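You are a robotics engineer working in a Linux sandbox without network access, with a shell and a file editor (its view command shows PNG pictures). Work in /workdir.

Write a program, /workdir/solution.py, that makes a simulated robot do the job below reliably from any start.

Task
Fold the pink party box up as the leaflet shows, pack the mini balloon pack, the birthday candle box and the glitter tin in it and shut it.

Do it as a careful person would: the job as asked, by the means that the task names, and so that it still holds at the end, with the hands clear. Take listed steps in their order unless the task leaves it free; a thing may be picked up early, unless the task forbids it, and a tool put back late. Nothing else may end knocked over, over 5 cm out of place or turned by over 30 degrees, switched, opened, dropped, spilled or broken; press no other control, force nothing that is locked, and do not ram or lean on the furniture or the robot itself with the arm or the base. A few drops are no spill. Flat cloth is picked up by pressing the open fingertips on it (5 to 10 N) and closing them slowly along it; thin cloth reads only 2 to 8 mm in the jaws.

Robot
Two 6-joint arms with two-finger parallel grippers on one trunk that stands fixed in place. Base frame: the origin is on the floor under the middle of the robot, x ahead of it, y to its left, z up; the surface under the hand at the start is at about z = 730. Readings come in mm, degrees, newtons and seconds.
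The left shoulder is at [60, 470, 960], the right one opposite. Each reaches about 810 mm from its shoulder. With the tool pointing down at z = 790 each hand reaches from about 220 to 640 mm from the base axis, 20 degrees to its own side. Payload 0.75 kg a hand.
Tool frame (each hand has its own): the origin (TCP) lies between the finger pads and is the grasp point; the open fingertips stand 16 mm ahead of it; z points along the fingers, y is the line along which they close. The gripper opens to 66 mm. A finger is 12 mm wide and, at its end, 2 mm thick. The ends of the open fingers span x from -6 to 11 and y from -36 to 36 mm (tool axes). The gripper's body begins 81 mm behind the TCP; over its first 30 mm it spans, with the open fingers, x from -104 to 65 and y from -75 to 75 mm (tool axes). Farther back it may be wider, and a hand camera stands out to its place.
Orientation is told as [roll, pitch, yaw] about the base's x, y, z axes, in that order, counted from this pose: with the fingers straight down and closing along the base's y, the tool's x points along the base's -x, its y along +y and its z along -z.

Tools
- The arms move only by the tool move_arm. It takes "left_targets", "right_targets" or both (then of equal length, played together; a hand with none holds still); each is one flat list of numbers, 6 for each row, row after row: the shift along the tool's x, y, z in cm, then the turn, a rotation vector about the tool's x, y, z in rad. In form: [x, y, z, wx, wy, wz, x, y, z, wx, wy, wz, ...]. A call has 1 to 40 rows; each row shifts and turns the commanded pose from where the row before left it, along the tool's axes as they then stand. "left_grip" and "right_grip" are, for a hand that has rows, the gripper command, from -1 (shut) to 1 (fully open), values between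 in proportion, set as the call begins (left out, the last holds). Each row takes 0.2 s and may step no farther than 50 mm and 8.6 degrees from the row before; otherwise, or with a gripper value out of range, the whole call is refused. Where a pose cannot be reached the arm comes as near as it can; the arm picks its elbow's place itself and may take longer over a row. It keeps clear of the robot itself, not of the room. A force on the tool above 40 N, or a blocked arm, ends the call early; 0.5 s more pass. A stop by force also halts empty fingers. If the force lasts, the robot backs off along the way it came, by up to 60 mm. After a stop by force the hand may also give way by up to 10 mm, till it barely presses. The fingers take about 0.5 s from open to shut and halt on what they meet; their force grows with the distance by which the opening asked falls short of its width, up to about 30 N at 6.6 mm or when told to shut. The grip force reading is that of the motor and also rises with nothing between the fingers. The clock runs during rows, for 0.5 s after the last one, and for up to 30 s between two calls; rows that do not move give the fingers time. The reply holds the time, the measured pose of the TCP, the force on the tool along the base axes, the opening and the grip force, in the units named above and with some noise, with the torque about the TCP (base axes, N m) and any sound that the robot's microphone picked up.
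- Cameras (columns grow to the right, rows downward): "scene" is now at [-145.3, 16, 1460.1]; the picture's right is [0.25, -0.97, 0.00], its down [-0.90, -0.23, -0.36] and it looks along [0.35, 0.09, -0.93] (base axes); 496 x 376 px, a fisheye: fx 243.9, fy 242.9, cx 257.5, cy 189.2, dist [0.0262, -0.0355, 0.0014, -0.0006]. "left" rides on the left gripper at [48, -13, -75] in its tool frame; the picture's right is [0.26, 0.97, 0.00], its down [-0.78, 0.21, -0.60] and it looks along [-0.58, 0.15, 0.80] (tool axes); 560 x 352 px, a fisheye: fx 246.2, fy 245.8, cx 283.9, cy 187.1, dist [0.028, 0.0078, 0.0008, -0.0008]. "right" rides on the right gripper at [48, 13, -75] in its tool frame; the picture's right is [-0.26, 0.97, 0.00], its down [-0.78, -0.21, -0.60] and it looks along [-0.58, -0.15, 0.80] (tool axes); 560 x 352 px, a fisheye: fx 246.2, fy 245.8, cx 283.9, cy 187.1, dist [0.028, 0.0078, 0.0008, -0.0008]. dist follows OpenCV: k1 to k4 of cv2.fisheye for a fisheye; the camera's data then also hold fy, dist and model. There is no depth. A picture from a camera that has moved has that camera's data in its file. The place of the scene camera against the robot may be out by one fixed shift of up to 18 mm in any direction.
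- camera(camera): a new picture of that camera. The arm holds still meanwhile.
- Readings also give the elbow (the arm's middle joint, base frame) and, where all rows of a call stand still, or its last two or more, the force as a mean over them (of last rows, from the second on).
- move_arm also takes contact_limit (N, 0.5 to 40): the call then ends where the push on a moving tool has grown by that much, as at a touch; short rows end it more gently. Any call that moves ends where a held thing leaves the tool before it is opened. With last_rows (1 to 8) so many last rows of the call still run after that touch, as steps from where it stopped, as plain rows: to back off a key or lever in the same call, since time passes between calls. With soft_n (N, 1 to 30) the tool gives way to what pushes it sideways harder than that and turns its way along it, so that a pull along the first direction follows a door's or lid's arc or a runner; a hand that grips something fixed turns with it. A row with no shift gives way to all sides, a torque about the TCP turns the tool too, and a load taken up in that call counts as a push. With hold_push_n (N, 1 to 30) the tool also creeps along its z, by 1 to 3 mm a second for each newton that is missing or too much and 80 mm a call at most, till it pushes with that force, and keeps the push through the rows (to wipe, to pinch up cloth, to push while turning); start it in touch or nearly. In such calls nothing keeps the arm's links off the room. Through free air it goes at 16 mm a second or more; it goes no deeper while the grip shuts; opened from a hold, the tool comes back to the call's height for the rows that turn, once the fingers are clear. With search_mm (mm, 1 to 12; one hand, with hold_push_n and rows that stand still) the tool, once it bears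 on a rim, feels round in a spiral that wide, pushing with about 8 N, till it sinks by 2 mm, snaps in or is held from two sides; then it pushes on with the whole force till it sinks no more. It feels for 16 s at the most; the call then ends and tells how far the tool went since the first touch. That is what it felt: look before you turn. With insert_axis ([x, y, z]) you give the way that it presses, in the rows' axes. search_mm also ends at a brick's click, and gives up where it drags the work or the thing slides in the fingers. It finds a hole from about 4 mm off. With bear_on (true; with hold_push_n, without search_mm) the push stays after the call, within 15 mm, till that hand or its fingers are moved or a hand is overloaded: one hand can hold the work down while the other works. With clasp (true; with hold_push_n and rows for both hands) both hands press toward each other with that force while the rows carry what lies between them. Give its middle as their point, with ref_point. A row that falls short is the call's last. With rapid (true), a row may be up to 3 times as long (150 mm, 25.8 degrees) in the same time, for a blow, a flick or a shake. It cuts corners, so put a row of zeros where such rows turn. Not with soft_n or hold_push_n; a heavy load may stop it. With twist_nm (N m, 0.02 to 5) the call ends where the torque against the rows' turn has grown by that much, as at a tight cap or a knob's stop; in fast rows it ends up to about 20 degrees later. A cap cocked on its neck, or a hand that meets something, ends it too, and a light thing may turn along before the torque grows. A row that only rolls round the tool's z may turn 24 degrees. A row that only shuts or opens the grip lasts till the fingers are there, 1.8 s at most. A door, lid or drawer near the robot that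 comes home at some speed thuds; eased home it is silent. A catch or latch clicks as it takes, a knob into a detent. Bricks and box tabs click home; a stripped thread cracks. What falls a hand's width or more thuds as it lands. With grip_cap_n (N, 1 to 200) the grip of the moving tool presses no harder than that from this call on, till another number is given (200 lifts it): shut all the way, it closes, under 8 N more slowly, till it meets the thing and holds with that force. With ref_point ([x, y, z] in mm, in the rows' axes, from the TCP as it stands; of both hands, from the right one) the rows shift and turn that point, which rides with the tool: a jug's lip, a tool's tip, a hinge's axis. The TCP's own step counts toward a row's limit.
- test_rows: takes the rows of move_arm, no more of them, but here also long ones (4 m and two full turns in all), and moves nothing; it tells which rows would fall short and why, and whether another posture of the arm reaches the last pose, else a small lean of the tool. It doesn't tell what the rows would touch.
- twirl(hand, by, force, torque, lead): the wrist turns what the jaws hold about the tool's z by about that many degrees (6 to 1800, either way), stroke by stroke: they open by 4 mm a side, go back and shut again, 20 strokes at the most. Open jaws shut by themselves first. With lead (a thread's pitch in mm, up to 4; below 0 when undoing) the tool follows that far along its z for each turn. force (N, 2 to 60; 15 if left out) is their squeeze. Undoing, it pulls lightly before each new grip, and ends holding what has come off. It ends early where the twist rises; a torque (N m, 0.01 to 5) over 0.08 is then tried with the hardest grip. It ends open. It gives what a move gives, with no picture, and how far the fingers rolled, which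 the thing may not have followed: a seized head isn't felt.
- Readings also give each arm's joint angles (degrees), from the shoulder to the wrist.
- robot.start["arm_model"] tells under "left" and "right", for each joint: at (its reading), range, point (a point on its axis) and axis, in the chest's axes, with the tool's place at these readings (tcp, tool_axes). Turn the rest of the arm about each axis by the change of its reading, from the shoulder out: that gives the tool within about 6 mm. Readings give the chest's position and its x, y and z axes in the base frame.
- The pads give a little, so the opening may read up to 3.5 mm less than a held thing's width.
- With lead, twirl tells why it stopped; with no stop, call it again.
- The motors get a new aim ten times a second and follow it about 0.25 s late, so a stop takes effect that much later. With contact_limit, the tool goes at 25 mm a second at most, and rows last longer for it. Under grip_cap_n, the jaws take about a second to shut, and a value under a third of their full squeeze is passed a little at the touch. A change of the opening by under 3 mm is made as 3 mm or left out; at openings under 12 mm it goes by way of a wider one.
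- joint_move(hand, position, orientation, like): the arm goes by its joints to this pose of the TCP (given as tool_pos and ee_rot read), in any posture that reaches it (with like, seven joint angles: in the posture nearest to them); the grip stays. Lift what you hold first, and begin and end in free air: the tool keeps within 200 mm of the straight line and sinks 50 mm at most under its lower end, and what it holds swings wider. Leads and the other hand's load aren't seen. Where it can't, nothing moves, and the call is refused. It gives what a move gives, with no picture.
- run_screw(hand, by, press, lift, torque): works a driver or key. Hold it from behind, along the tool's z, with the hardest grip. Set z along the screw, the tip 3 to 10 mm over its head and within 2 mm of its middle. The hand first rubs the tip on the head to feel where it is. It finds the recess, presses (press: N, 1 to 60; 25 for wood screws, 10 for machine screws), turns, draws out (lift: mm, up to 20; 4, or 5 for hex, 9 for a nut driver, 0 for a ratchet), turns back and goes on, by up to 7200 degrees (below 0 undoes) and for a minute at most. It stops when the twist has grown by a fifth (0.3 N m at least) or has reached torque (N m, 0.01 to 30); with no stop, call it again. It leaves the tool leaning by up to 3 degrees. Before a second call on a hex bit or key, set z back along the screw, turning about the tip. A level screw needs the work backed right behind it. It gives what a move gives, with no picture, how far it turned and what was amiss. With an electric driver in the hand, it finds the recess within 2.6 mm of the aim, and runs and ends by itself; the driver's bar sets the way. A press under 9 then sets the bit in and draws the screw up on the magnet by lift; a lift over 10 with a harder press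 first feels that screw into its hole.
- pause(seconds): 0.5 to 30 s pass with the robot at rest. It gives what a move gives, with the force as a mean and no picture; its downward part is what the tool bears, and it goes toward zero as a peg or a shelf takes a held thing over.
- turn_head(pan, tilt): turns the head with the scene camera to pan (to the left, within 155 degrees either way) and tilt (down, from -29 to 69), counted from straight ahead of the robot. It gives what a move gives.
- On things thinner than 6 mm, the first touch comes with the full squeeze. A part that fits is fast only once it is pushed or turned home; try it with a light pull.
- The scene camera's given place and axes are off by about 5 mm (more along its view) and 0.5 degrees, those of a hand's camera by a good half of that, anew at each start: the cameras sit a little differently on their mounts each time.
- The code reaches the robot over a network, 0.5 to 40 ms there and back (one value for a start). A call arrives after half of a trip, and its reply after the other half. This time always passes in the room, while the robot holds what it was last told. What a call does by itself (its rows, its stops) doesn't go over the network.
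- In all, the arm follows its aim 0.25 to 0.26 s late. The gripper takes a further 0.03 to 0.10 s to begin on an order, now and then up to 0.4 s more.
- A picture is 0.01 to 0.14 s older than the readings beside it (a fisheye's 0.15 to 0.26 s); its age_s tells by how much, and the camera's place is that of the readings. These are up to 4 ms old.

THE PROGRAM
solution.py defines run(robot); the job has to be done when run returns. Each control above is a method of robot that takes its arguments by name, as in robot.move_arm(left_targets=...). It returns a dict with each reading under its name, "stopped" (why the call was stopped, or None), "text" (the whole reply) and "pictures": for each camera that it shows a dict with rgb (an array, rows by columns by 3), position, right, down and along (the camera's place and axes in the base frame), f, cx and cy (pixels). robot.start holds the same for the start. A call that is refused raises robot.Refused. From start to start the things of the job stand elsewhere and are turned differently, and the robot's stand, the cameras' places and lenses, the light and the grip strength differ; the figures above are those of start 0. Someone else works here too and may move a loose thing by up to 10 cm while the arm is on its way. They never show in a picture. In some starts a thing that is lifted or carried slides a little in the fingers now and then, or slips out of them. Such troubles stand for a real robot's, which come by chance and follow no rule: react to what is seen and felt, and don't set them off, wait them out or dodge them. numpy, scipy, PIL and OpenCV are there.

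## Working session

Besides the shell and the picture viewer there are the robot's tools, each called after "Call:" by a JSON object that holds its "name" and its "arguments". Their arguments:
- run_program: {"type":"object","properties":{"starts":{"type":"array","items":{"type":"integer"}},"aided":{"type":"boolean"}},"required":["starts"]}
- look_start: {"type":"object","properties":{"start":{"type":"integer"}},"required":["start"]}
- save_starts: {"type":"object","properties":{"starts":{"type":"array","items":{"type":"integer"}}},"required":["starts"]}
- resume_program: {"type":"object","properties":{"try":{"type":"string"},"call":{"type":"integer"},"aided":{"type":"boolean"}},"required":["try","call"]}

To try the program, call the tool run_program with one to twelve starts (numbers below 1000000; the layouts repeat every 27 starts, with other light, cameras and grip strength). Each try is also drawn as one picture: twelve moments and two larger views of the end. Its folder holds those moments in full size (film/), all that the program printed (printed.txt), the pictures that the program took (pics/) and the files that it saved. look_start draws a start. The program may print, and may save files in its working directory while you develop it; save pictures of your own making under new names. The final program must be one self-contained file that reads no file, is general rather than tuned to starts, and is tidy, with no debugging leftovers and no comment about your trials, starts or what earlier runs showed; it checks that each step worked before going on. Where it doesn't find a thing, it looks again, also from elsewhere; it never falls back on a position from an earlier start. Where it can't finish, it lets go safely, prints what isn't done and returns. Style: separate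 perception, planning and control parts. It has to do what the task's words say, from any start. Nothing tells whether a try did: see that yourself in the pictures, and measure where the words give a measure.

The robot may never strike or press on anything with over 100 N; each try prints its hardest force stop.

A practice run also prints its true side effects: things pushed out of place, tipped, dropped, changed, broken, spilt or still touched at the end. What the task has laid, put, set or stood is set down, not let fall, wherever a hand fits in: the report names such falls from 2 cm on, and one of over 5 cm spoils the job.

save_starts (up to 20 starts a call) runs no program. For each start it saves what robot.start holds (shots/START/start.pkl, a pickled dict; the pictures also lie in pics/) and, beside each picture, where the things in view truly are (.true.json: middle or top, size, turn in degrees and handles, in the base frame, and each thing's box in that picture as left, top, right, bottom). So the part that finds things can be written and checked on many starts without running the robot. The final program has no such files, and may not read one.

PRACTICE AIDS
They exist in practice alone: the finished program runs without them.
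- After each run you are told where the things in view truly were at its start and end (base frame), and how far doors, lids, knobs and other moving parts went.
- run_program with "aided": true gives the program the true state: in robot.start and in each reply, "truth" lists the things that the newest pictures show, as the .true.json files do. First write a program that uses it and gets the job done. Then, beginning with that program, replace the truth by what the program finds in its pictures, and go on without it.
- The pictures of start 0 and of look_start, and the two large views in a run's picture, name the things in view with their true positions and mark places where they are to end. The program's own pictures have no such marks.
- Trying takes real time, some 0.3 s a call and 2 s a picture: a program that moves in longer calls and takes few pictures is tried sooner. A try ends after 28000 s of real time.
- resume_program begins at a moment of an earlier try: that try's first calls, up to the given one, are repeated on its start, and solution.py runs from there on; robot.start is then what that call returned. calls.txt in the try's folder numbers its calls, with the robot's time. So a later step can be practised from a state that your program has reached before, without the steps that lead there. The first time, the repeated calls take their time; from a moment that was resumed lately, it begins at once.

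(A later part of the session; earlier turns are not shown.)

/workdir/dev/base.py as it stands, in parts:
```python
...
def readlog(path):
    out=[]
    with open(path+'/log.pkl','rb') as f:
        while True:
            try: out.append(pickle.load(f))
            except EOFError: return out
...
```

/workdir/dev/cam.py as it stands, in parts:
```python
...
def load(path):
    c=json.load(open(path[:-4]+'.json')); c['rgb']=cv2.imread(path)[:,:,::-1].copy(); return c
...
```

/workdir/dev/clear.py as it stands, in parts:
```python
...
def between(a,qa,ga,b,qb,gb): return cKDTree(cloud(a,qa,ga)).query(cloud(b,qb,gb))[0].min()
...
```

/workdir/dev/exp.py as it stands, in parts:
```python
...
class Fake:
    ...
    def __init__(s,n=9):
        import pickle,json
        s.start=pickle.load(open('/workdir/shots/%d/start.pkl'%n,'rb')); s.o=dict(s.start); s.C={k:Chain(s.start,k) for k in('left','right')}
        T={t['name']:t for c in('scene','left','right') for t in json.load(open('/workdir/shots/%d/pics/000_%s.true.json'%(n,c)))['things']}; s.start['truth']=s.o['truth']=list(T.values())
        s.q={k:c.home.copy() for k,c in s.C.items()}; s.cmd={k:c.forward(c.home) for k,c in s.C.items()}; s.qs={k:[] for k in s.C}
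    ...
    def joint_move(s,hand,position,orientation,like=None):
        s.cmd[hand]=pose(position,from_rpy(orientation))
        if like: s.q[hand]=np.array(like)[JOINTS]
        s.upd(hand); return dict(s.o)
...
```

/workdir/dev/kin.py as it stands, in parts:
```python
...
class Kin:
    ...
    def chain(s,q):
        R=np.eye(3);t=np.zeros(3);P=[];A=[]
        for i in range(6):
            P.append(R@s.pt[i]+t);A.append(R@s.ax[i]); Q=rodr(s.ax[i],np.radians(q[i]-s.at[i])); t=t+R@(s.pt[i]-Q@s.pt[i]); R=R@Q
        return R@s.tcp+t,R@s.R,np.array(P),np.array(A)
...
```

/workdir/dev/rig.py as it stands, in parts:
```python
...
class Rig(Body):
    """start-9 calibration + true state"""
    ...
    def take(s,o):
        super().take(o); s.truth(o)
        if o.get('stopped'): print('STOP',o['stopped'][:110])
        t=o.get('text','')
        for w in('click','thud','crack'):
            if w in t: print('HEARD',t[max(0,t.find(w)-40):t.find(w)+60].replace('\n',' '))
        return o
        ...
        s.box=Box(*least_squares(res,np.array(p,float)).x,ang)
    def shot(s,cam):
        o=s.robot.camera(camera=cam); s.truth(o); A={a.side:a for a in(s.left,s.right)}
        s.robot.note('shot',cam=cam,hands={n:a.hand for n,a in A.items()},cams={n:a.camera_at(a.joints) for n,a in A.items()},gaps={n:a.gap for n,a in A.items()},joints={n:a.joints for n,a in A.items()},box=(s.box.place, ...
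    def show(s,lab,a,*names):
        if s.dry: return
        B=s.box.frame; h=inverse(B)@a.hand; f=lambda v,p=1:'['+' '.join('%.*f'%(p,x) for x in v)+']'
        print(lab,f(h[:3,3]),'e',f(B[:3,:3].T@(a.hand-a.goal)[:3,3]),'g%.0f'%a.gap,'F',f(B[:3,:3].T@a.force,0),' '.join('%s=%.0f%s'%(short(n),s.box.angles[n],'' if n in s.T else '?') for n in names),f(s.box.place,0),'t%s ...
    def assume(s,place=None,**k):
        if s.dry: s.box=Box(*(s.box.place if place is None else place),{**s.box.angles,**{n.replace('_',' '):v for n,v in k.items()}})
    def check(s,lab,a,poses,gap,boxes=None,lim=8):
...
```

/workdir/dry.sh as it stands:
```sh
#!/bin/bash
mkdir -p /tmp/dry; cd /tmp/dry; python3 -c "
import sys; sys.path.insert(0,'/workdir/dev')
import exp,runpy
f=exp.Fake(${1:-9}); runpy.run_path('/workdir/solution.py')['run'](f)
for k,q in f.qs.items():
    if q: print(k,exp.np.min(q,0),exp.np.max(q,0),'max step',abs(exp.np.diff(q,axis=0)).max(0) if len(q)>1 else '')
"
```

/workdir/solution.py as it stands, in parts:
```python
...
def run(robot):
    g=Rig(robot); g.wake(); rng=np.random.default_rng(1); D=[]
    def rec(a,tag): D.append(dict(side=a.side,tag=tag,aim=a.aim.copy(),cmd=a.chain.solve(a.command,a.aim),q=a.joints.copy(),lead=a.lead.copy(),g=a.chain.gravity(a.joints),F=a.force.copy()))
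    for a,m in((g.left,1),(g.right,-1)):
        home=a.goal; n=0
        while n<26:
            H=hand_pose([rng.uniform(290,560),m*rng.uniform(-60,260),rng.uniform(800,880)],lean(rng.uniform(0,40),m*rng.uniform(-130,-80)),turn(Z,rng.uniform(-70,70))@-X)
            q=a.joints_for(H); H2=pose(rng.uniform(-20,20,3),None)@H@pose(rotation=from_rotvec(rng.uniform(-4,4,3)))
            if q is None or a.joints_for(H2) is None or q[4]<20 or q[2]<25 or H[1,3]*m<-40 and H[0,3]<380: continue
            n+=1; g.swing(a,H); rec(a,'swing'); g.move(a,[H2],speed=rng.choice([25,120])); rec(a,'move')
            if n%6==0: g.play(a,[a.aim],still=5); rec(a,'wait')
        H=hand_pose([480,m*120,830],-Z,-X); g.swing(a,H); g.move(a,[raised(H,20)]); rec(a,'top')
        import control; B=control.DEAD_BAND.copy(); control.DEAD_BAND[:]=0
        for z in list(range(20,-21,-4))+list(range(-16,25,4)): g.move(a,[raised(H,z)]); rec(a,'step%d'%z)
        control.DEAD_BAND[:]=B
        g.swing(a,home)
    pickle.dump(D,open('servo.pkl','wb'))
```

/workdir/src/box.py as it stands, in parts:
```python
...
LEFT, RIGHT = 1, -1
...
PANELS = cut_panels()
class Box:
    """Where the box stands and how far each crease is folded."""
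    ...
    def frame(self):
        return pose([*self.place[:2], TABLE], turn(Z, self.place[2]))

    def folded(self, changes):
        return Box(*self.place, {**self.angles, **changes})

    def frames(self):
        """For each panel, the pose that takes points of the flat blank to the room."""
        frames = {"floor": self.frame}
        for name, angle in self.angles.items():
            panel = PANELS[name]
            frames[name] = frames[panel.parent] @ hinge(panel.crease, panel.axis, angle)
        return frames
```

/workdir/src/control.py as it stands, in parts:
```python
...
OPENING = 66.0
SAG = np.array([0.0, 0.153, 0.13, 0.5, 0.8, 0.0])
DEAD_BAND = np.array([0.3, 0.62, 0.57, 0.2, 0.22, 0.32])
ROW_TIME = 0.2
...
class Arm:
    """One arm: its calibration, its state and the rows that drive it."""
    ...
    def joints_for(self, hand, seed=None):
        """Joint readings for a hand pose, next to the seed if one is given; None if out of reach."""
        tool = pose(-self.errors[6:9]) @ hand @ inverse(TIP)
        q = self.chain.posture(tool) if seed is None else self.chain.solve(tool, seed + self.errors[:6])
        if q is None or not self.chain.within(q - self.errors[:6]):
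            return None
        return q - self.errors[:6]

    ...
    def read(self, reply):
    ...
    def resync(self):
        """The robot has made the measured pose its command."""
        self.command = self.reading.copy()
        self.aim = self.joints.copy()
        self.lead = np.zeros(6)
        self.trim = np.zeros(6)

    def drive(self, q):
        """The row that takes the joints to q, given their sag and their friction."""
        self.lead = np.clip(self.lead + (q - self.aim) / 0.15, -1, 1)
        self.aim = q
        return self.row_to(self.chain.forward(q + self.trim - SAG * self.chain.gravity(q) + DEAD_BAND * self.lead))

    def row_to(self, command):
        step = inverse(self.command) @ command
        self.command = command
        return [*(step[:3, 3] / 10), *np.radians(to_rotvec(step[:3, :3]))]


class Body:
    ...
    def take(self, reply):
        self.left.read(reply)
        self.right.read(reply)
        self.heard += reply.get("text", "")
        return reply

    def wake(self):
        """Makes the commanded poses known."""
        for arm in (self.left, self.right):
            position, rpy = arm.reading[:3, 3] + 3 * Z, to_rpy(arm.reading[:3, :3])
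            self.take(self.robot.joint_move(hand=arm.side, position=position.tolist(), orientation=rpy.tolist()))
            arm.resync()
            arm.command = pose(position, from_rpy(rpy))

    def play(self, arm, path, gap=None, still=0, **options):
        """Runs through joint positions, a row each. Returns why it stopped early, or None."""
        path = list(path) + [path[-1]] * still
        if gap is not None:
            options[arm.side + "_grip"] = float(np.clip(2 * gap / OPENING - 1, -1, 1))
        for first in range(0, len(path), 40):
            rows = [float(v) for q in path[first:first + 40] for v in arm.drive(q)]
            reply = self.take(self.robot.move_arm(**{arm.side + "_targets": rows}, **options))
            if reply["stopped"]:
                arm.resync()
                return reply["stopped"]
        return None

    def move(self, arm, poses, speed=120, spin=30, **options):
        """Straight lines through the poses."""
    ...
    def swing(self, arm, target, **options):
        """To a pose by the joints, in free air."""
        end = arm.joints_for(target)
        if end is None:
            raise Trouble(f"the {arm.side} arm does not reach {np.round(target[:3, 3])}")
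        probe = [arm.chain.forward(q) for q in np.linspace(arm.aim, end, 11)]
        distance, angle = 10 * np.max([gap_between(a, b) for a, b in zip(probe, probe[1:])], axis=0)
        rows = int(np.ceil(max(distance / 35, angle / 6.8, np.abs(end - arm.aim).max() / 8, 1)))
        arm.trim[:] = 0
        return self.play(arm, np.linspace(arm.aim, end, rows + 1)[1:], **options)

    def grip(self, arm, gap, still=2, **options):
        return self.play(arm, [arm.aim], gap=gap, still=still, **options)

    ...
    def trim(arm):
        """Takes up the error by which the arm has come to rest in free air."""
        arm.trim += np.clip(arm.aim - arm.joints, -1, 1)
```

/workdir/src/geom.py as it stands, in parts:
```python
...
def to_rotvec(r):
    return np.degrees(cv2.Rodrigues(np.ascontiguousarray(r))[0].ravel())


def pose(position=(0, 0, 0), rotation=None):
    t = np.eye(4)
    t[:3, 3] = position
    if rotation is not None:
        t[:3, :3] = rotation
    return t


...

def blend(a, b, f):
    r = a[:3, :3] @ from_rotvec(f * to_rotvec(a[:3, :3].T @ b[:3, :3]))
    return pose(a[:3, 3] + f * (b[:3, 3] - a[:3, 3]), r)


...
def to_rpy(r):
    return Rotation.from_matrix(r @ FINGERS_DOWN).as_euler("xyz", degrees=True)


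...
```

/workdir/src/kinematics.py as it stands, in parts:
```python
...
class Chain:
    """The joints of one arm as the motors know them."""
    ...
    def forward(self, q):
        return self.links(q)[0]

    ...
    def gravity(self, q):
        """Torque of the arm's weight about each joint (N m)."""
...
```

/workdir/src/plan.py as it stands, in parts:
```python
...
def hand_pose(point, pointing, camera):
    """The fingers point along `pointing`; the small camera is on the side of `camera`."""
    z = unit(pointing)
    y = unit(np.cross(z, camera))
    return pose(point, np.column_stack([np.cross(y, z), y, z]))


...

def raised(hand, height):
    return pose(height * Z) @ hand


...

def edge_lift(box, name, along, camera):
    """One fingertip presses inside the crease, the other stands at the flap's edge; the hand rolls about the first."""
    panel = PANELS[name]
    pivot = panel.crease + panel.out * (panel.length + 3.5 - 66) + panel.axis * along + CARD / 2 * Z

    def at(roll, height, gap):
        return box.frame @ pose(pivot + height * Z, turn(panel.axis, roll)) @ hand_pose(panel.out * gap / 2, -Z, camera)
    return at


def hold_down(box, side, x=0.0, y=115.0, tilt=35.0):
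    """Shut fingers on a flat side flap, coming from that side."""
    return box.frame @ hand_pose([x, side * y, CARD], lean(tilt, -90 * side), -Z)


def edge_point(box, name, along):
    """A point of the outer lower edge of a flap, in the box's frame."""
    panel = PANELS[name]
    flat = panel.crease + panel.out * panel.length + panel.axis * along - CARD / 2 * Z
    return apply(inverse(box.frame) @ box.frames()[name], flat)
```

Call:
{"name": "run_program", "arguments": {"starts": [9,13], "aided": true}}

```text
start 9: the program ran to its end; ended at 223 s after 164 calls; force stops 3, the hardest at 64 N; side effects: none; picture: runs/018_start9/film.png
truly, at the start (base frame, mm): pink party box middle [358.0, 220.0, 731.0], turned -92.0 degrees; mini balloon pack middle [347.0, -141.0, 747.0], turned 90.0 degrees; pink party box inside top [362.0, 220.0, 733.0], turned -92.0 degrees; birthday candle box middle [517.0, -151.0, 747.0], turned 83.0 degrees; glitter tin middle [432.0, -146.0, 747.0], turned 86.0 degrees; pink party box back wall middle [437.0, 218.0, 731.0], turned to -0.0 degrees (shut 90.0, open 0.0); pink party box right back ear middle [433.0, 116.0, 731.0], turned to 0.0 degrees (shut 90.0, open 0.0); pink party box front wall middle [280.0, 222.0, 731.0], turned to 0.0 degrees (shut 90.0, open 0.0); pink party box right outer wall middle [355.0, 109.0, 731.0], turned to -0.0 degrees (shut 90.0, open 0.0); pink party box left back ear middle [439.0, 320.0, 731.0], turned to 0.0 degrees (shut 90.0, open 0.0); pink party box left outer wall middle [362.0, 331.0, 731.0], turned to -0.0 degrees (shut 90.0, open 0.0); pink party box lid middle [515.0, 215.0, 731.0], turned to -0.0 degrees (shut 90.0, open 0.0); pink party box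 right wall top middle [354.0, 78.0, 731.0], turned to -0.0 degrees (shut 90.0, open 0.0); pink party box right front ear middle [278.0, 120.0, 731.0], turned to -0.0 degrees (shut 90.0, open 0.0); pink party box left wall top middle [362.0, 362.0, 731.0], turned to -0.0 degrees (shut 90.0, open 0.0); pink party box right lid wing middle [513.0, 124.0, 731.0], turned to 0.0 degrees (shut 90.0, open 0.0)
truly, at the end (base frame, mm): pink party box middle [358.0, 220.0, 731.0], turned -92.0 degrees; mini balloon pack middle [347.0, -141.0, 747.0], turned 90.0 degrees; pink party box inside top [362.0, 220.0, 733.0], turned -92.0 degrees; birthday candle box middle [517.0, -151.0, 747.0], turned 83.0 degrees; glitter tin middle [432.0, -146.0, 747.0], turned 86.0 degrees; pink party box back wall middle [437.0, 218.0, 731.0], turned to -0.0 degrees (shut 90.0, open 0.0); pink party box front wall middle [280.0, 222.0, 731.0], turned to 0.0 degrees (shut 90.0, open 0.0); pink party box left back ear middle [439.0, 320.0, 731.0], turned to 0.0 degrees (shut 90.0, open 0.0); pink party box right back ear middle [433.0, 116.0, 731.0], turned to 0.0 degrees (shut 90.0, open 0.0); pink party box left outer wall middle [362.0, 331.0, 731.0], turned to -0.0 degrees (shut 90.0, open 0.0); pink party box right outer wall middle [355.0, 109.0, 731.0], turned to -0.0 degrees (shut 90.0, open 0.0); pink party box lid middle [515.0, 215.0, 731.0], turned to -0.0 degrees (shut 90.0, open 0.0); pink party box left wall top middle [362.0, 362.0, 731.0], turned to -0.0 degrees (shut 90.0, open 0.0); pink party box right wall top middle [354.0, 78.0, 731.0], turned to -0.0 degrees (shut 90.0, open 0.0); pink party box left front ear middle [284.0, 325.0, 731.0], turned to -0.0 degrees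 (shut 90.0, open 0.0); pink party box right front ear middle [278.0, 120.0, 731.0], turned to -0.0 degrees (shut 90.0, open 0.0)
truly, parts that move: pink party box back wall turns from 90 (shut) to 0 (open) degrees: -0 at the start, -0 to -0 on the way, -0 at the end; pink party box right back ear turns from 90 (shut) to 0 (open) degrees: 0 at the start, 0 to 0 on the way, 0 at the end; pink party box front wall turns from 90 (shut) to 0 (open) degrees: 0 at the start, 0 to 0 on the way, 0 at the end; pink party box right outer wall turns from 90 (shut) to 0 (open) degrees: -0 at the start, -0 to -0 on the way, -0 at the end; pink party box left back ear turns from 90 (shut) to 0 (open) degrees: 0 at the start, 0 to 0 on the way, 0 at the end; pink party box left outer wall turns from 90 (shut) to 0 (open) degrees: -0 at the start, -0 to -0 on the way, -0 at the end; pink party box lid turns from 90 (shut) to 0 (open) degrees: -0 at the start, -0 to -0 on the way, -0 at the end; pink party box right wall top turns from 90 (shut) to 0 (open) degrees: -0 at the start, -0 to -0 on the way, -0 at the end
STOP stopped in row 4 (right hand): the force on the tool passed its limit at 42 N (the readings are from after the
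STOP stopped in row 3 (right hand): the force on the tool passed its limit at 64 N (the readings are from after the
STOP stopped in row 4 (right hand): the force on the tool passed its limit at 40 N (the readings are from after the

start 13: the program ran to its end; ended at 225 s after 164 calls; force stops 1, the hardest at 40 N; side effects: none; picture: runs/018_start13/film.png
truly, at the start (base frame, mm): pink party box middle [399.0, 285.0, 731.0], turned -83.0 degrees; mini balloon pack middle [311.0, -128.0, 747.0], turned 111.0 degrees; pink party box inside top [403.0, 285.0, 733.0], turned -83.0 degrees; birthday candle box middle [474.0, -79.0, 747.0], turned 104.0 degrees; glitter tin middle [392.0, -103.0, 747.0], turned 107.0 degrees; goods board middle [392.0, -103.0, 734.0], turned 107.0 degrees; pink party box back wall middle [478.0, 294.0, 731.0], turned to -0.0 degrees (shut 90.0, open 0.0); pink party box left outer wall middle [386.0, 395.0, 731.0], turned to -0.0 degrees (shut 90.0, open 0.0); pink party box front wall middle [321.0, 276.0, 731.0], turned to 0.0 degrees (shut 90.0, open 0.0); pink party box right inner wall middle [420.0, 114.0, 731.0], turned to -0.0 degrees (shut 90.0, open 0.0); pink party box left back ear middle [464.0, 396.0, 731.0], turned to 0.0 degrees (shut 90.0, open 0.0); pink party box left front ear middle [310.0, 377.0, 731.0], turned to -0.0 degrees (shut 90.0, open 0.0); pink party box left wall top middle [383.0, 426.0, 731.0], turned to -0.0 degrees (shut 90.0, open 0.0); pink party box right wall top middle [416.0, 144.0, 731.0], turned to -0.0 degrees (shut 90.0, open 0.0); pink party box right outer wall middle [412.0, 175.0, 731.0], turned to -0.0 degrees (shut 90.0, open 0.0); pink party box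 left inner wall middle [379.0, 455.0, 731.0], turned to -0.0 degrees (shut 90.0, open 0.0)
truly, at the end (base frame, mm): pink party box middle [399.0, 285.0, 731.0], turned -83.0 degrees; mini balloon pack middle [311.0, -128.0, 747.0], turned 111.0 degrees; pink party box inside top [403.0, 285.0, 733.0], turned -83.0 degrees; birthday candle box middle [474.0, -79.0, 747.0], turned 104.0 degrees; glitter tin middle [392.0, -103.0, 747.0], turned 107.0 degrees; goods board middle [392.0, -103.0, 734.0], turned 107.0 degrees; pink party box left outer wall middle [386.0, 395.0, 731.0], turned to -0.0 degrees (shut 90.0, open 0.0); pink party box front wall middle [321.0, 276.0, 731.0], turned to 0.0 degrees (shut 90.0, open 0.0); pink party box back wall middle [478.0, 294.0, 731.0], turned to -0.0 degrees (shut 90.0, open 0.0); pink party box right inner wall middle [420.0, 114.0, 731.0], turned to -0.0 degrees (shut 90.0, open 0.0); pink party box left front ear middle [310.0, 377.0, 731.0], turned to -0.0 degrees (shut 90.0, open 0.0); pink party box left back ear middle [464.0, 396.0, 731.0], turned to 0.0 degrees (shut 90.0, open 0.0); pink party box left wall top middle [383.0, 426.0, 731.0], turned to -0.0 degrees (shut 90.0, open 0.0); pink party box left inner wall middle [379.0, 455.0, 731.0], turned to -0.0 degrees (shut 90.0, open 0.0); pink party box right wall top middle [416.0, 144.0, 731.0], turned to -0.0 degrees (shut 90.0, open 0.0); pink party box right outer wall middle [412.0, 175.0, 731.0], turned to -0.0 degrees (shut 90.0, open 0.0)
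truly, parts that move: pink party box back wall turns from 90 (shut) to 0 (open) degrees: -0 at the start, -0 to -0 on the way, -0 at the end; pink party box left outer wall turns from 90 (shut) to 0 (open) degrees: -0 at the start, -0 to -0 on the way, -0 at the end; pink party box front wall turns from 90 (shut) to 0 (open) degrees: 0 at the start, 0 to 0 on the way, 0 at the end; pink party box right inner wall turns from 90 (shut) to 0 (open) degrees: -0 at the start, -0 to -0 on the way, -0 at the end; pink party box left back ear turns from 90 (shut) to 0 (open) degrees: 0 at the start, 0 to 0 on the way, 0 at the end; pink party box left front ear turns from 90 (shut) to 0 (open) degrees: -0 at the start, -0 to -0 on the way, -0 at the end; pink party box left wall top turns from 90 (shut) to 0 (open) degrees: -0 at the start, -0 to -0 on the way, -0 at the end; pink party box right wall top turns from 90 (shut) to 0 (open) degrees: -0 at the start, -0 to -0 on the way, -0 at the end
STOP stopped in row 5 (right hand): the arm was blocked (hand on something outside); the commanded pose is now the 
STOP stopped in row 5 (right hand): the arm was blocked (hand on something outside); the commanded pose is now the 
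STOP stopped in row 6 (right hand): the arm was blocked (hand on something outside); the commanded pose is now the 
STOP stopped in row 15 (right hand): the arm was blocked (hand on something outside); the commanded pose is now the
STOP stopped in row 6 (right hand): the arm was blocked; the commanded pose is now the measured one
STOP stopped in row 18 (right hand): the arm was blocked (hand on something outside); the commanded pose is now the
STOP stopped in row 5 (right hand): the force on the tool passed its limit at 40 N (the readings are from after the
STOP stopped in row 6 (right hand): the arm was blocked; the commanded pose is now the measured one
```

```bash
cd /workdir; cat > dev/t8.py <<'E'
import pickle,numpy as np,cv2
np.set_printoptions(suppress=True,precision=2,linewidth=200)
try:
    import matplotlib; matplotlib.use('Agg'); import matplotlib.pyplot as plt
except Exception as e: print(e); plt=None
rows=[]
for run in('018_start9','018_start13'):
  A=pickle.load(open('runs/%s/servo.pkl'%run,'rb'))
  for side in('left','right'):
    D=[d for d in A if d['side']==side]; ims=[]
    q=np.array([d['q'] for d in D]); c=np.array([d['cmd'] for d in D]); g=np.array([d['g'] for d in D]); dq=np.diff(q,axis=0,prepend=q[:1]); tag=np.array([d['tag'] for d in D])
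    for j in range(6):
        im=np.full((200,220,3),255,np.uint8); cv2.line(im,(0,100),(220,100),(200,200,200)); gm=max(abs(g[:,j]).max(),.01)
        for y in(-2,-1,1,2): cv2.line(im,(0,100-40*y),(220,100-40*y),(230,230,230))
        for i in range(len(D)):
            if tag[i] in('swing','move') and abs(dq[i,j])>.3:
                x=g[i,j]/gm*100 if 0<j<5 else dq[i,j].clip(-20,20)*5
                cv2.circle(im,(int(110+x),int(100-40*(q-c)[i,j])),2,(0,0,255) if dq[i,j]>0 else(255,0,0),-1 if tag[i]=='swing' else 1)
        cv2.putText(im,'%s j%d g%.2f'%(side,j,gm),(2,10),0,.4,(0,0,0)); ims.append(im)
    rows.append(np.hstack(ims))
    if run.endswith('9'):
        for i in range(len(D)):
            if tag[i]=='wait': print('wait',dq[i])
        if side=='left':
            m=np.char.startswith(tag,'step'); print(np.c_[(c-c[m][0])[m][:,[1,2,4]],(q-c)[m][:,[1,2,4]]].T)
cv2.imwrite('v/a.png',np.vstack(rows))
E
python3 dev/t8.py
```

```text
No module named 'matplotlib'
wait [ 0.04 -0.02  0.02 -0.01 -0.08  0.12]
wait [-0.01 -0.07  0.12  0.01 -0.05 -0.03]
wait [ 0.02 -0.01  0.1   0.09 -0.16 -0.14]
wait [ 0.04 -0.06  0.07  0.08 -0.08  0.05]
[[ 0.    0.24  0.48  0.73  1.    1.26  1.54  1.83  2.12  2.42  2.73  2.42  2.12  1.83  1.54  1.26  1.    0.73  0.48  0.24  0.   -0.23]
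 [ 0.    0.35  0.68  0.99  1.29  1.58  1.85  2.11  2.35  2.58  2.8   2.58  2.35  2.11  1.85  1.58  1.29  0.99  0.68  0.35 -0.   -0.36]
 [ 0.   -0.58 -1.16 -1.72 -2.29 -2.84 -3.39 -3.93 -4.47 -5.   -5.52 -5.   -4.47 -3.93 -3.39 -2.84 -2.29 -1.72 -1.16 -0.58  0.    0.59]
 [ 2.01  1.88  1.58  1.35  1.06  0.86  0.64  0.53  0.53  0.44  0.36  0.75  1.05  1.32  1.62  1.84  2.05  2.15  2.08  2.19  2.13  2.31]
 [-0.61 -0.2  -0.1  -0.23  0.3   0.14  0.15  0.08 -0.05  0.21  0.33  0.45  0.66  0.96  1.15  1.2   1.11  1.22  1.05  0.9   1.11  0.66]
 [ 0.66  0.44  0.36  0.36  0.05  0.2   0.26  0.3   0.29  0.12  0.08 -0.14 -0.03 -0.14 -0.14 -0.2  -0.19 -0.32 -0.08 -0.04 -0.19  0.08]]
wait [ 0.01 -0.2   0.5   0.35 -0.55 -0.47]
wait [-0.06 -0.2   0.14 -0.22 -0.04  0.04]
wait [ 0.02  0.08 -0.15  0.    0.07 -0.07]
wait [ 0.01  0.08  0.13  0.13 -0.14 -0.05]
```

View /workdir/v/a.png

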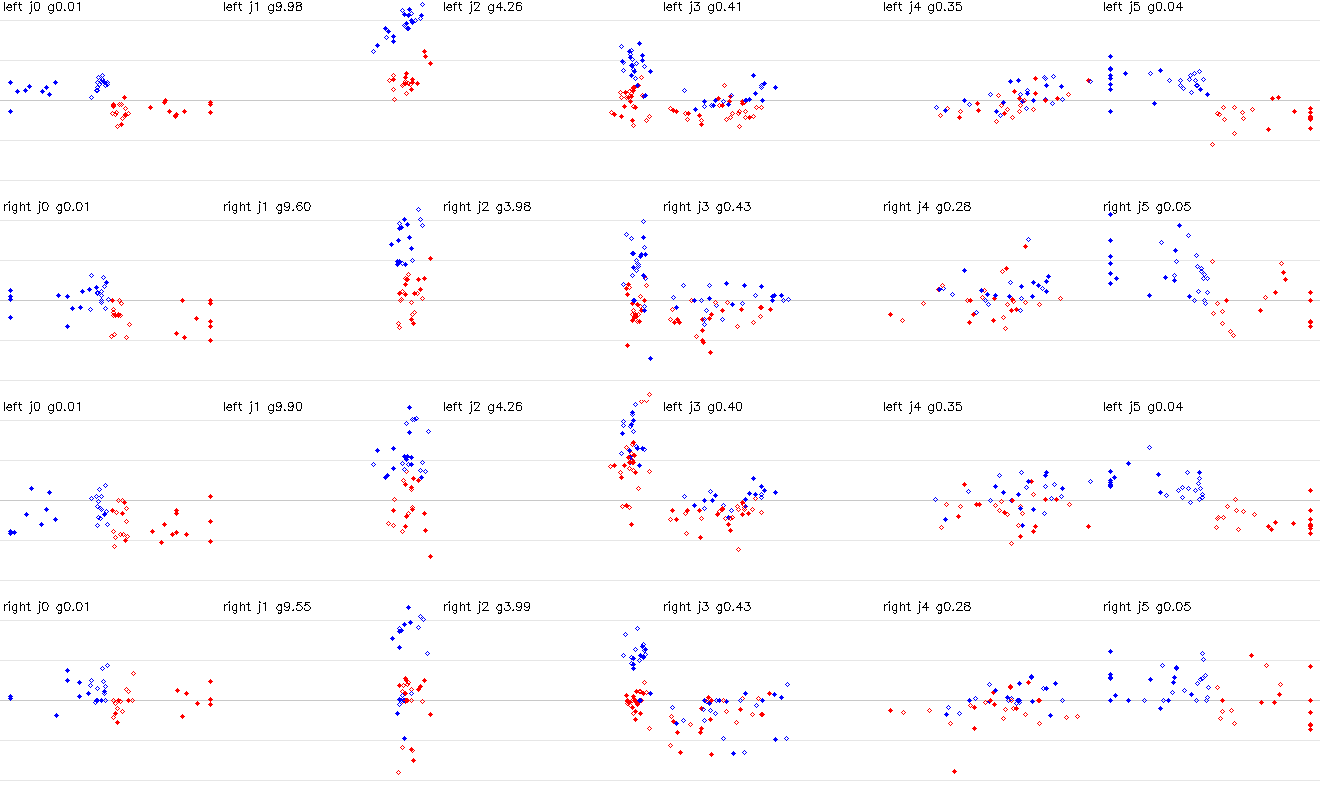

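```bash
cd /workdir; cat > dev/t9.py <<'E'
import sys; sys.path.insert(0,'/workdir/dev')
from rig import *; import pickle
np.set_printoptions(suppress=True,precision=1,linewidth=250)
for run,side in(('018_start13','left'),('018_start9','left')):
    A=pickle.load(open('runs/%s/servo.pkl'%run,'rb')); log=readlog('runs/'+run); C=Chain(log[0][4],side)
    D=[d for d in A if d['side']==side and d['tag'] in('swing','move')]; E=[]
    for d in D:
        a=C.forward(d['q']); b=C.forward(d['aim']); E.append(np.r_[a[:3,3]-b[:3,3],to_rotvec(a[:3,:3]@b[:3,:3].T)])
    E=np.array(E); print(E[1::2,:3].T.round().astype(int)); print(E[1::2,3:].T)
import json
print(open('runs/018_start13/calls.txt').read()[:1500])
for n,tag,name,k,o in readlog('runs/018_start13'):
    if o.get('stopped'): print(n,o['right_tool_pos'],o['right_elbow'],o['right_ee_rot'])
E
python3 dev/t9.py
```

```text
[[-1 -2  1  0  1 -1  0 -2 -2  0 -2 -2  0 -1  1  1  0 -1  1  1 -3  2  1  0  4 -2]
 [-2  0  2  2  2  0 -1 -1  2  8  8  9  7  6  7  9  5  9  4  6  7  6  7  7  6  6]
 [-1 -3 -1 -1  2  2 -1 -2 -1 -2 -1  1  4  1  2  3  3  2  4  0  2  2  3  1  0  1]]
[[ 0.1  0.1  0.2  0.1 -0.2  0.  -0.2  0.3  0.   0.6  0.3  0.2  0.   0.3  0.   0.3 -0.1  0.1  0.1  0.4  0.1  0.1 -0.   0.2  0.2  0.2]
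 [-0.1  0.5  0.1  0.1 -0.2  0.1 -0.2 -0.  -0.1  0.3  0.4  0.4 -0.2 -0.2  0.2 -0.1  0.1  0.3 -0.3  0.4  0.5  0.1 -0.2  0.1  0.3  0.1]
 [-0.  -0.1 -0.1  0.  -0.1 -0.1 -0.3 -0.4  0.   0.6  0.4  0.5  0.5  0.5  0.5  0.7  0.4  0.6  0.4  0.8  0.5  0.8  0.8  0.8  0.7  0.5]]
[[ 0 -2 -2  1  1  0  0 -1 -1 -1 -3 -2 -1  2 -1  0 -1 -1  1  0 -2  0  2  0  1  1]
 [ 2  1  0  0  2  2  1 -1 -1  1 -1 -1 -1  1  0  1 -1 -1 -2  0 -1 -2 -1  0  0 -3]
 [ 0 -3 -2 -2  3 -1  0 -3  2 -5 -4 -3  0 -1 -3  1  1 -2  3 -4  0 -2  2 -1 -4  3]]
[[-0.2  0.3  0.3 -0.  -0.   0.3  0.1  0.3 -0.   0.4  0.1  0.3 -0.1  0.1  0.   0.1 -0.2  0.1 -0.2  0.2 -0.1  0.2 -0.4  0.2 -0.  -0.3]
 [ 0.   0.4  0.2  0.2 -0.1 -0.  -0.2  0.2 -0.3  0.3  0.4  0.1 -0.3 -0.2 -0.2 -0.3  0.   0.1 -0.2  0.2  0.5  0.2 -0.5 -0.   0.3 -0.2]
 [ 0.1 -0.1  0.1  0.2  0.   0.1 -0.1 -0.2  0.   0.2 -0.2 -0.1  0.1 -0.1  0.   0.2 -0.   0.2 -0.  -0.   0.1 -0.   0.   0.2  0.2 -0.1]]
1 0.8 s joint_move
2 1.5 s joint_move
3 3.9 s move_arm
4 4.7 s move_arm
5 6.9 s move_arm
6 8.2 s move_arm
7 9.6 s move_arm
8 10.3 s move_arm
9 13.0 s move_arm
10 14.0 s move_arm
11 16.9 s move_arm
12 17.8 s move_arm
13 19.8 s move_arm
14 20.5 s move_arm
15 22.2 s move_arm
16 23.9 s move_arm
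17 25.5 s move_arm
18 27.0 s move_arm
19 27.7 s move_arm
20 29.3 s move_arm
21 30.2 s move_arm
22 32.1 s move_arm
23 33.7 s move_arm
24 35.6 s move_arm
25 36.5 s move_arm
26 40.3 s move_arm
27 42.0 s move_arm
28 43.7 s move_arm
29 47.1 s move_arm
30 48.4 s move_arm
31 49.9 s move_arm
32 50.7 s move_arm
33 53.2 s move_arm
34 53.9 s move_arm
35 57.5 s move_arm
36 58.2 s move_arm
37 59.5 s move_arm
38 60.6 s move_arm
39 62.7 s move_arm
40 63.4 s move_arm
41 65.2 s move_arm
42 66.5 s move_arm
43 67.4 s move_arm
44 69.2 s move_arm
45 69.9 s move_arm
46 72.4 s move_arm
47 74.2 s move_arm
48 76.9 s move_arm
49 78.2 s move_arm
50 79.8 s move_arm
51 81.5 s move_arm
52 84.4 s move_arm
53 85.5 s move_arm
54 87.3 s move_arm
55 90.2 s move_arm
56 90.9 s move_arm
57 92.9 s move_arm
58 94.4 s move_arm
59 96.0 s move_arm
60 96.8 s move_arm
61 97.6 s move_arm
62 98.3 s move_arm
63 99.1 s move_arm
64 99.8 s move_arm
65 100.5 s move_arm
66 101.2 s move_arm
67 102.0 s move_arm
68 102.7 s move_arm
69 103.4 s move_arm
70 104.2 s move_arm
71 104.9 s move_arm
72 105.6 s move_arm
73 106.3 s move_arm
74 107.1 s move_arm
75 107.8 s move_arm
76 108.5 s move_arm
77 109.3 s move_arm
78 110.0 s move_arm
79 110.7 s move_
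116 [495.3, -272.8, 855.3] [255.7, -424.0, 1190.1] [26.2, 9.2, -12.2]
117 [497.1, -284.2, 849.5] [253.0, -422.1, 1193.0] [22.2, 5.0, -10.2]
118 [500.1, -292.4, 851.5] [243.9, -431.2, 1201.0] [25.7, -3.5, -2.1]
119 [499.2, -294.5, 855.4] [235.1, -436.0, 1209.1] [27.9, -10.7, 2.2]
120 [511.9, -274.9, 870.6] [241.0, -422.0, 1202.0] [24.5, 0.4, -15.0]
121 [497.9, -264.0, 881.3] [221.9, -412.8, 1212.9] [20.0, 1.0, -26.8]
123 [509.9, -278.7, 871.7] [242.7, -415.9, 1198.8] [18.2, 3.0, -19.9]
124 [523.7, -288.5, 859.1] [268.1, -417.9, 1177.9] [18.0, 6.0, -11.7]
```

```bash
cd /workdir
sed -i "s/o=dict(o); o.pop('text',None).*/o=dict(o)/" dev/base.py
sed -i 's/for a,m in((g.left,1),(g.right,-1)):/for a,m in((g.left,1),(g.right,-1)):/; s/m\*rng.uniform(-60,260)/m*rng.uniform(-60,260 if m>0 else 130)/; s/rng.uniform(290,560)/rng.uniform(290,560 if m>0 else 460)/; s/while n<26/while n<20/' solution.py
sed -i "s/def rec(a,tag): D.append(dict(/def rec(a,tag): D.append(dict(n=g.robot.n-1,/" solution.py; ./dry.sh | tail -2
```

```text
left [ 13.6   0.6  36.2  -0.1  21.7 -52.1] [ 53.2  56.  136.6  58.7  81.4  85.4] max step [ 6.1  6.5  8.9 10.6  7.8 12.8]
right [ 30.1  13.4  32.5  -1.6  35.5 -23.1] [ 57.7  64.9 118.6  55.7  95.1  92.6] max step [ 3.9  9.9 16.7  5.1 11.   8.6]
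```

Call:
{"name": "run_program", "arguments": {"starts": [13], "aided": true}}

```text
start 13: the program ran to its end; ended at 184 s after 138 calls; force stops 0; side effects: none; picture: runs/019_start13/film.png
truly, at the start (base frame, mm): pink party box middle [399.0, 285.0, 731.0], turned -83.0 degrees; mini balloon pack middle [311.0, -128.0, 747.0], turned 111.0 degrees; pink party box inside top [403.0, 285.0, 733.0], turned -83.0 degrees; birthday candle box middle [474.0, -79.0, 747.0], turned 104.0 degrees; glitter tin middle [392.0, -103.0, 747.0], turned 107.0 degrees; goods board middle [392.0, -103.0, 734.0], turned 107.0 degrees; pink party box back wall middle [478.0, 294.0, 731.0], turned to -0.0 degrees (shut 90.0, open 0.0); pink party box left outer wall middle [386.0, 395.0, 731.0], turned to -0.0 degrees (shut 90.0, open 0.0); pink party box front wall middle [321.0, 276.0, 731.0], turned to 0.0 degrees (shut 90.0, open 0.0); pink party box right inner wall middle [420.0, 114.0, 731.0], turned to -0.0 degrees (shut 90.0, open 0.0); pink party box left back ear middle [464.0, 396.0, 731.0], turned to 0.0 degrees (shut 90.0, open 0.0); pink party box left front ear middle [310.0, 377.0, 731.0], turned to -0.0 degrees (shut 90.0, open 0.0); pink party box left wall top middle [383.0, 426.0, 731.0], turned to -0.0 degrees (shut 90.0, open 0.0); pink party box right wall top middle [416.0, 144.0, 731.0], turned to -0.0 degrees (shut 90.0, open 0.0); pink party box right outer wall middle [412.0, 175.0, 731.0], turned to -0.0 degrees (shut 90.0, open 0.0); pink party box left inner wall middle [379.0, 455.0, 731.0], turned to -0.0 degrees (shut 90.0, open 0.0)
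truly, at the end (base frame, mm): pink party box middle [399.0, 285.0, 731.0], turned -83.0 degrees; mini balloon pack middle [311.0, -128.0, 747.0], turned 111.0 degrees; pink party box inside top [403.0, 285.0, 733.0], turned -83.0 degrees; birthday candle box middle [474.0, -79.0, 747.0], turned 104.0 degrees; glitter tin middle [392.0, -103.0, 747.0], turned 107.0 degrees; goods board middle [392.0, -103.0, 734.0], turned 107.0 degrees; pink party box right inner wall middle [420.0, 114.0, 731.0], turned to -0.0 degrees (shut 90.0, open 0.0); pink party box left outer wall middle [386.0, 395.0, 731.0], turned to -0.0 degrees (shut 90.0, open 0.0); pink party box back wall middle [478.0, 294.0, 731.0], turned to -0.0 degrees (shut 90.0, open 0.0); pink party box front wall middle [321.0, 276.0, 731.0], turned to 0.0 degrees (shut 90.0, open 0.0); pink party box left back ear middle [464.0, 396.0, 731.0], turned to 0.0 degrees (shut 90.0, open 0.0); pink party box left front ear middle [310.0, 377.0, 731.0], turned to -0.0 degrees (shut 90.0, open 0.0); pink party box left wall top middle [383.0, 426.0, 731.0], turned to -0.0 degrees (shut 90.0, open 0.0); pink party box right wall top middle [416.0, 144.0, 731.0], turned to -0.0 degrees (shut 90.0, open 0.0); pink party box left inner wall middle [379.0, 455.0, 731.0], turned to -0.0 degrees (shut 90.0, open 0.0); pink party box right front ear middle [334.0, 174.0, 731.0], turned to -0.0 degrees (shut 90.0, open 0.0)
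truly, parts that move: pink party box back wall turns from 90 (shut) to 0 (open) degrees: -0 at the start, -0 to -0 on the way, -0 at the end; pink party box left outer wall turns from 90 (shut) to 0 (open) degrees: -0 at the start, -0 to -0 on the way, -0 at the end; pink party box front wall turns from 90 (shut) to 0 (open) degrees: 0 at the start, 0 to 0 on the way, 0 at the end; pink party box right inner wall turns from 90 (shut) to 0 (open) degrees: -0 at the start, -0 to -0 on the way, -0 at the end; pink party box left back ear turns from 90 (shut) to 0 (open) degrees: 0 at the start, 0 to 0 on the way, 0 at the end; pink party box left front ear turns from 90 (shut) to 0 (open) degrees: -0 at the start, -0 to -0 on the way, -0 at the end; pink party box left wall top turns from 90 (shut) to 0 (open) degrees: -0 at the start, -0 to -0 on the way, -0 at the end; pink party box right wall top turns from 90 (shut) to 0 (open) degrees: -0 at the start, -0 to -0 on the way, -0 at the end
```

```bash
cd /workdir; python3 - <<'E'
import sys,re; sys.path.insert(0,'/workdir/dev')
from rig import *
seen=set()
for n,tag,name,k,o in readlog('runs/019_start13'):
    for l in o.get('text','').split('\n'):
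        key=re.sub(r'[-\d.]+','',l)[:40]
        if key not in seen and not re.match(r'(left|right)_|chest|head|t:',l) or 'short' in l: seen.add(key); print(n,name,l[:400])
E
```

```text
3 move_arm left joints allow a turn about the tool's z of: [140.0, -200.0]
22 move_arm left hand out of reach, approached as far as the arm can: row 7 (row 7: the arm would meet the other arm; short by 7.0 mm and 1.0 degrees)
71 move_arm right joints allow a turn about the tool's z of: [80.0, -260.0]
```

```bash
cd /workdir; cat > dev/t10.py <<'E'
import sys,re,pickle; sys.path.insert(0,'/workdir/dev')
from rig import *
np.set_printoptions(suppress=True,precision=3,linewidth=250)
log=readlog('runs/019_start13'); o=log[22][4]; print([k for k in o]); 
st=log[0][4]; L,R=Arm(st,'left'),Arm(st,'right'); k=log[22][3]
A=pickle.load(open('runs/019_start13/servo.pkl','rb'))
d=[x for x in A if x['n']==22][0]; R.read(o); print('my arm distance',clear.between(L,d['aim'],66,R,R.joints,66))
sets={'13L':[d for d in A if d['side']=='left' and d['n']<22],'13R':[d for d in A if d['side']=='right'],'9L':[d for d in pickle.load(open('runs/018_start9/servo.pkl','rb')) if d['side']=='left']}
for name,D in sets.items():
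    q,c,g,lead=[np.array([d[k] for d in D]) for k in('q','cmd','g','lead')]; dq=np.diff(q,axis=0,prepend=q[:1]); ok=np.array([d['tag'] in('swing','move') for d in D]); print(name,ok.sum())
    for j in range(6):
        m=ok&(abs(dq[:,j])>.4)&(abs(lead[:,j])>.99); s=lead[m,j]; M=np.c_[g[m,j],-s]; y=(q-c)[m,j]
        if j in(0,5): M=M[:,1:]
        x=np.linalg.lstsq(M,y,rcond=None)[0]; print('  j',j,x,'rms %.2f'%np.std(y-M@x),end='')
        if j==1: M=np.c_[g[m,j],-s*g[m,j]]; x=np.linalg.lstsq(M,y,rcond=None)[0]; print('  load',x,'rms %.2f'%np.std(y-M@x),end='')
        if j==0:
            M=np.c_[-s,-s*(abs(dq[m,j])>5)]; print('  far',np.linalg.lstsq(M,y,rcond=None)[0],end='')
        print()
E
python3 dev/t10.py
```

```text
['stopped', 'text', 't', 'left_tool_pos', 'left_ee_rot', 'left_contact_force', 'left_wrist_torque', 'left_finger_gap', 'left_gripper_force', 'left_joint angles', 'left_elbow', 'left hand out of reach, approached as far as the arm can', 'right_tool_pos', 'right_ee_rot', 'right_contact_force', 'right_wrist_torque', 'right_finger_gap', 'right_gripper_force', 'right_joint angles', 'right_elbow', "left joints allow a turn about the tool's z of", 'chest position', 'chest axes', 'head pan, tilt', 'truth', 'pictures']
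my arm distance 1.1686142818269138
13L 18
  j 0 [0.168] rms 0.12  far [ 0.174 -0.021]
  j 1 [0.141 0.62 ] rms 0.22  load [0.144 0.085] rms 0.18
  j 2 [0.199 0.479] rms 0.30
  j 3 [0.856 0.34 ] rms 0.33
  j 4 [0.442 0.184] rms 0.20
  j 5 [0.461] rms 0.37
13R 40
  j 0 [0.255] rms 0.16  far [ 0.282 -0.078]
  j 1 [0.142 0.802] rms 0.18  load [0.146 0.097] rms 0.18
  j 2 [0.134 0.54 ] rms 0.34
  j 3 [1.309 0.129] rms 0.22
  j 4 [1.011 0.152] rms 0.29
  j 5 [0.332] rms 0.26
9L 52
  j 0 [0.296] rms 0.18  far [ 0.34  -0.111]
  j 1 [0.161 0.74 ] rms 0.21  load [0.162 0.096] rms 0.21
  j 2 [0.117 0.427] rms 0.33
  j 3 [0.574 0.159] rms 0.21
  j 4 [0.967 0.107] rms 0.23
  j 5 [0.445] rms 0.27
```

```bash
cd /workdir
python3 - <<'E'
s=open('src/control.py').read()
s=s.replace('''SAG = np.array([0.0, 0.153, 0.13, 0.5, 0.8, 0.0])
DEAD_BAND = np.array([0.3, 0.62, 0.57, 0.2, 0.22, 0.32])''','''SAG = np.array([0.0, 0.152, 0.135, 0.85, 0.85, 0.0])
DEAD_BAND = np.array([0.27, 0.0, 0.48, 0.18, 0.16, 0.38])
DEAD_BAND_BY_LOAD = np.array([0.0, 0.093, 0.0, 0.0, 0.0, 0.0])''')
s=s.replace('''        """The robot has made the measured pose its command."""
        self.command = self.reading.copy()
''','''        """The robot has set its command so that the arm stays; how exactly is not known."""
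        self.command = self.chain.forward(self.joints - SAG * self.chain.gravity(self.joints))
        self.command_known = False
''')
s=s.replace('''        return self.row_to(self.chain.forward(q + self.trim - SAG * self.chain.gravity(q) + DEAD_BAND * self.lead))
''','''        load = self.chain.gravity(q)
        band = DEAD_BAND + DEAD_BAND_BY_LOAD * np.abs(load)
        return self.row_to(self.chain.forward(q + self.trim - SAG * load + band * self.lead))
''')
a=s.index('    def wake'); b=s.index('    def play')
s=s[:a]+'''    def wake(self, arm):
        """Makes the commanded pose known; the hand has to be in free air."""
        q = arm.joints
        command = arm.chain.forward(q - SAG * arm.chain.gravity(q))
        self.take(self.robot.joint_move(hand=arm.side, position=command[:3, 3].tolist(),
                                        orientation=to_rpy(command[:3, :3]).tolist()))
        arm.resync()
        arm.command, arm.command_known, arm.aim = command, True, q

'''+s[b:]
s=s.replace('''            if reply["stopped"]:
                arm.resync()
                return reply["stopped"]''','''            if reply["stopped"] or "out of reach" in reply["text"]:
                arm.resync()
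                return reply["stopped"] or "out of reach"''')
s=s.replace('''        end = arm.joints_for(target)
        if end is None:''','''        if not arm.command_known:
            self.wake(arm)
        end = arm.joints_for(target)
        if end is None:''')
s+='''
    def press(self, arm, contact, lag):
        """Comes down on a surface till the hand trails its aim by `lag`. Returns how much higher the surface was."""
        self.move(arm, [raised(contact, 9)])
        self.trim(arm)
        depth = lag
        for _ in range(4):
            self.move(arm, [raised(contact, -depth)], speed=30)
            missing = lag - (arm.hand - arm.goal)[2, 3]
            if missing < 1:
                break
            depth += missing
        return (arm.hand - contact)[2, 3]
'''
open('src/control.py','w').write(s)
s=open('src/plan.py').read()
a=s.index('def raised'); b=s.index('def edge_lift'); t=s[a:b]; open('src/plan.py','w').write(s[:a]+s[b:])
s=open('src/geom.py').read(); open('src/geom.py','w').write(s.replace('def blend',t+'def blend'))
s=open('dev/exp.py').read(); s=s.replace("s.o=dict(s.start);","s.o=dict(s.start,text='');"); open('dev/exp.py','w').write(s)
s=open('dev/rig.py').read()
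s=s.replace("for w in('click','thud','crack')","for w in('click','thud','crack','out of reach')").replace("t.find(w)+60","t.find(w)+130")
s=s.replace("    def shot(s,cam)","    def press(s,a,c,lag):\n        if not s.dry: return super().press(a,c,lag)\n        s.move(a,[raised(c,-lag)]); return 0\n    def shot(s,cam)")
open('dev/rig.py','w').write(s)
E
cat > dev/prims.py <<'E'
from rig import *
def lift(g,a,name,along,camera):
    at=edge_lift(g.box,name,along,camera)
    g.check('lift '+name,a,[at(-2.3,0,66),at(34,0,60)],66)
    g.swing(a,at(-2.3,70,66),gap=66,grip_cap_n=200); z=g.press(a,at(-2.3,0,66),3); g.show('down%.1f'%z,a)
    g.move(a,[at(-2.3,z-3,61)],gap=0,grip_cap_n=6,still=3)
    g.move(a,[at(r,z-3,60) for r in range(4,35,6)],spin=40); g.show('roll',a,name)
    g.move(a,[at(34,z+4,60)]); g.move(a,[at(34,15,60),at(10,70,60)],gap=66,grip_cap_n=200); g.assume(**{name:20}); g.show('off',a,name)
def sweep(g,a,name,along,camera,states,gap,preload=4,names=(),n=4):
    out=PANELS[name].out; P=[]
    e=edge_point(g.box,name,along)[2]-5
    def at(p): return g.box.frame@hand_pose(p-out*gap/2,-Z,camera)
    p0=edge_point(g.box,name,along)-e*Z
    for b in states: P.append(at(edge_point(b,name,along)-e*Z-preload*out))
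    g.check('sweep '+name,a,P,gap,states)
    g.swing(a,at(p0+8*out+70*Z),gap=gap); g.move(a,[at(p0+8*out+6*Z)]); g.trim(a); g.move(a,[at(p0+8*out)]); g.show('by',a,*names)
    for i in range(0,len(P),n): g.move(a,P[i:i+n],speed=70); g.show('sw',a,*names)
    return P[-1]
def hold(g,a,H):
    g.check('hold',a,[H],0); g.swing(a,raised(H,120),gap=0); z=g.press(a,raised(H,3),4); g.show('hold%.1f'%z,a)
def shift(g,a,v,**k): g.move(a,[pose(g.box.frame[:3,:3]@np.array(v,float))@a.goal],**k)
def tow(g,a,tgt,camera=-Y):
    def at(b,z): return b.frames()['front wall']@hand_pose([-51.5-z,30,1.5],X,camera)
    b=g.box; t=Box(*tgt,b.angles); g.check('tow',a,[at(b,40),at(t,40)],20,[b,t])
    g.swing(a,at(b,110),gap=26); g.move(a,[at(b,40)]); g.grip(a,0,grip_cap_n=200); g.show('pinch',a,'front wall')
    g.move(a,[at(t,40)],speed=60,spin=20); g.show('towed',a,'front wall'); g.grip(a,26); g.move(a,[at(t,110)]); g.assume(tgt); g.show('off',a,'front wall')
E
cat > solution.py <<'E'
import sys; sys.path.insert(0,'/workdir/dev')
from prims import *
def run(robot):
    g=Rig(robot); L,R=g.left,g.right; g.shot('scene')
    lift(g,L,'front wall',30,-Y)
    hold(g,R,hold_down(g.box,RIGHT))
    a0=g.box.angles['front wall']
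    P=sweep(g,L,'front wall',30,-Y,[g.box.folded({'front wall':t}) for t in np.linspace(a0,100,12)],50,names=['front wall'])
    shift(g,L,[-25,0,0]); shift(g,L,[0,0,80]); g.show('off',L,'front wall'); g.assume(front_wall=88)
    shift(g,R,[0,-50,80])
    tow(g,L,(312,215,0))
    lift(g,L,'tuck flap',-25,Y)
    hold(g,R,hold_down(g.box,RIGHT)); g.shot('scene')
    t0=g.box.angles['tuck flap']; N=['back wall','lid','tuck flap']
    P=sweep(g,L,'tuck flap',0,Y,[g.box.folded({'back wall':t,'lid':min(10,t*.5),'tuck flap':t0+min(4,t*.2)}) for t in np.linspace(0,104,24)],40,names=N)
    shift(g,L,[60,0,40]); shift(g,L,[0,0,50]); g.shot('scene'); g.show('off',L,*N)
E
./dry.sh
```

```text
lift front wall f-/floor:-13 f-/table:0 f+/table:0 f+/fw:3 f-/fw:7 | arms 320 | q [ 32.  22. 106.  -3.  23. 106.] [ 46.  36. 132.  19.  67. 135.]
hold f+/row:-16 f-/row:-16 f+/table:-0 f-/table:-0 | arms 64 | q [ 57.  59.  63.  33.  33. -58.] [ 57.  59.  63.  33.  33. -58.]
sweep front wall f+/fw:-15 f-/floor:2 f-/fw:2 f+/table:5 f-/table:5 | arms 61 | q [ 38.  18. 120.   1.  26. 123.] [ 45.  22. 130.   1.  38. 130.]
tow  | arms 134 | q [ 43.  13. 128.  -2.  30. 130.] [ 50.  17. 134.  -2.  32. 140.]
lift tuck flap f-/lid:-20 f-/table:0 f+/table:0 f+/tf:3 | arms 94 | q [ 26.  37.  68. -64.  19. -68.] [ 34.  52. 105.   2.  60.  -0.]
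hold f+/row:-16 f-/row:-16 f+/table:-0 f-/table:-0 | arms 142 | q [ 61.  54.  73.  37.  28. -62.] [ 61.  54.  73.  37.  28. -62.]
sweep tuck flap f+/tf:-12 f-/tf:1 f-/lid:2 f+/table:5 f-/table:5 | arms 83 | q [ 28.  -1.  65.   1.  59. -65.] [ 54.  53. 120.   1.  68. -39.]
left [ 25.3  -2.1  58.7 -65.3  18.6 -68.2] [ 54.9  55.5 134.2  18.9  80.6 140. ] max step [ 3.1  5.4  8.  24.3  9.8 25.2]
right [ 51.3  13.8  61.1   0.   28.  -63. ] [60.9 59.8 79.6 37.7 94.3 51. ] max step [2.6 6.3 6.  3.  3.1 6.2]
```

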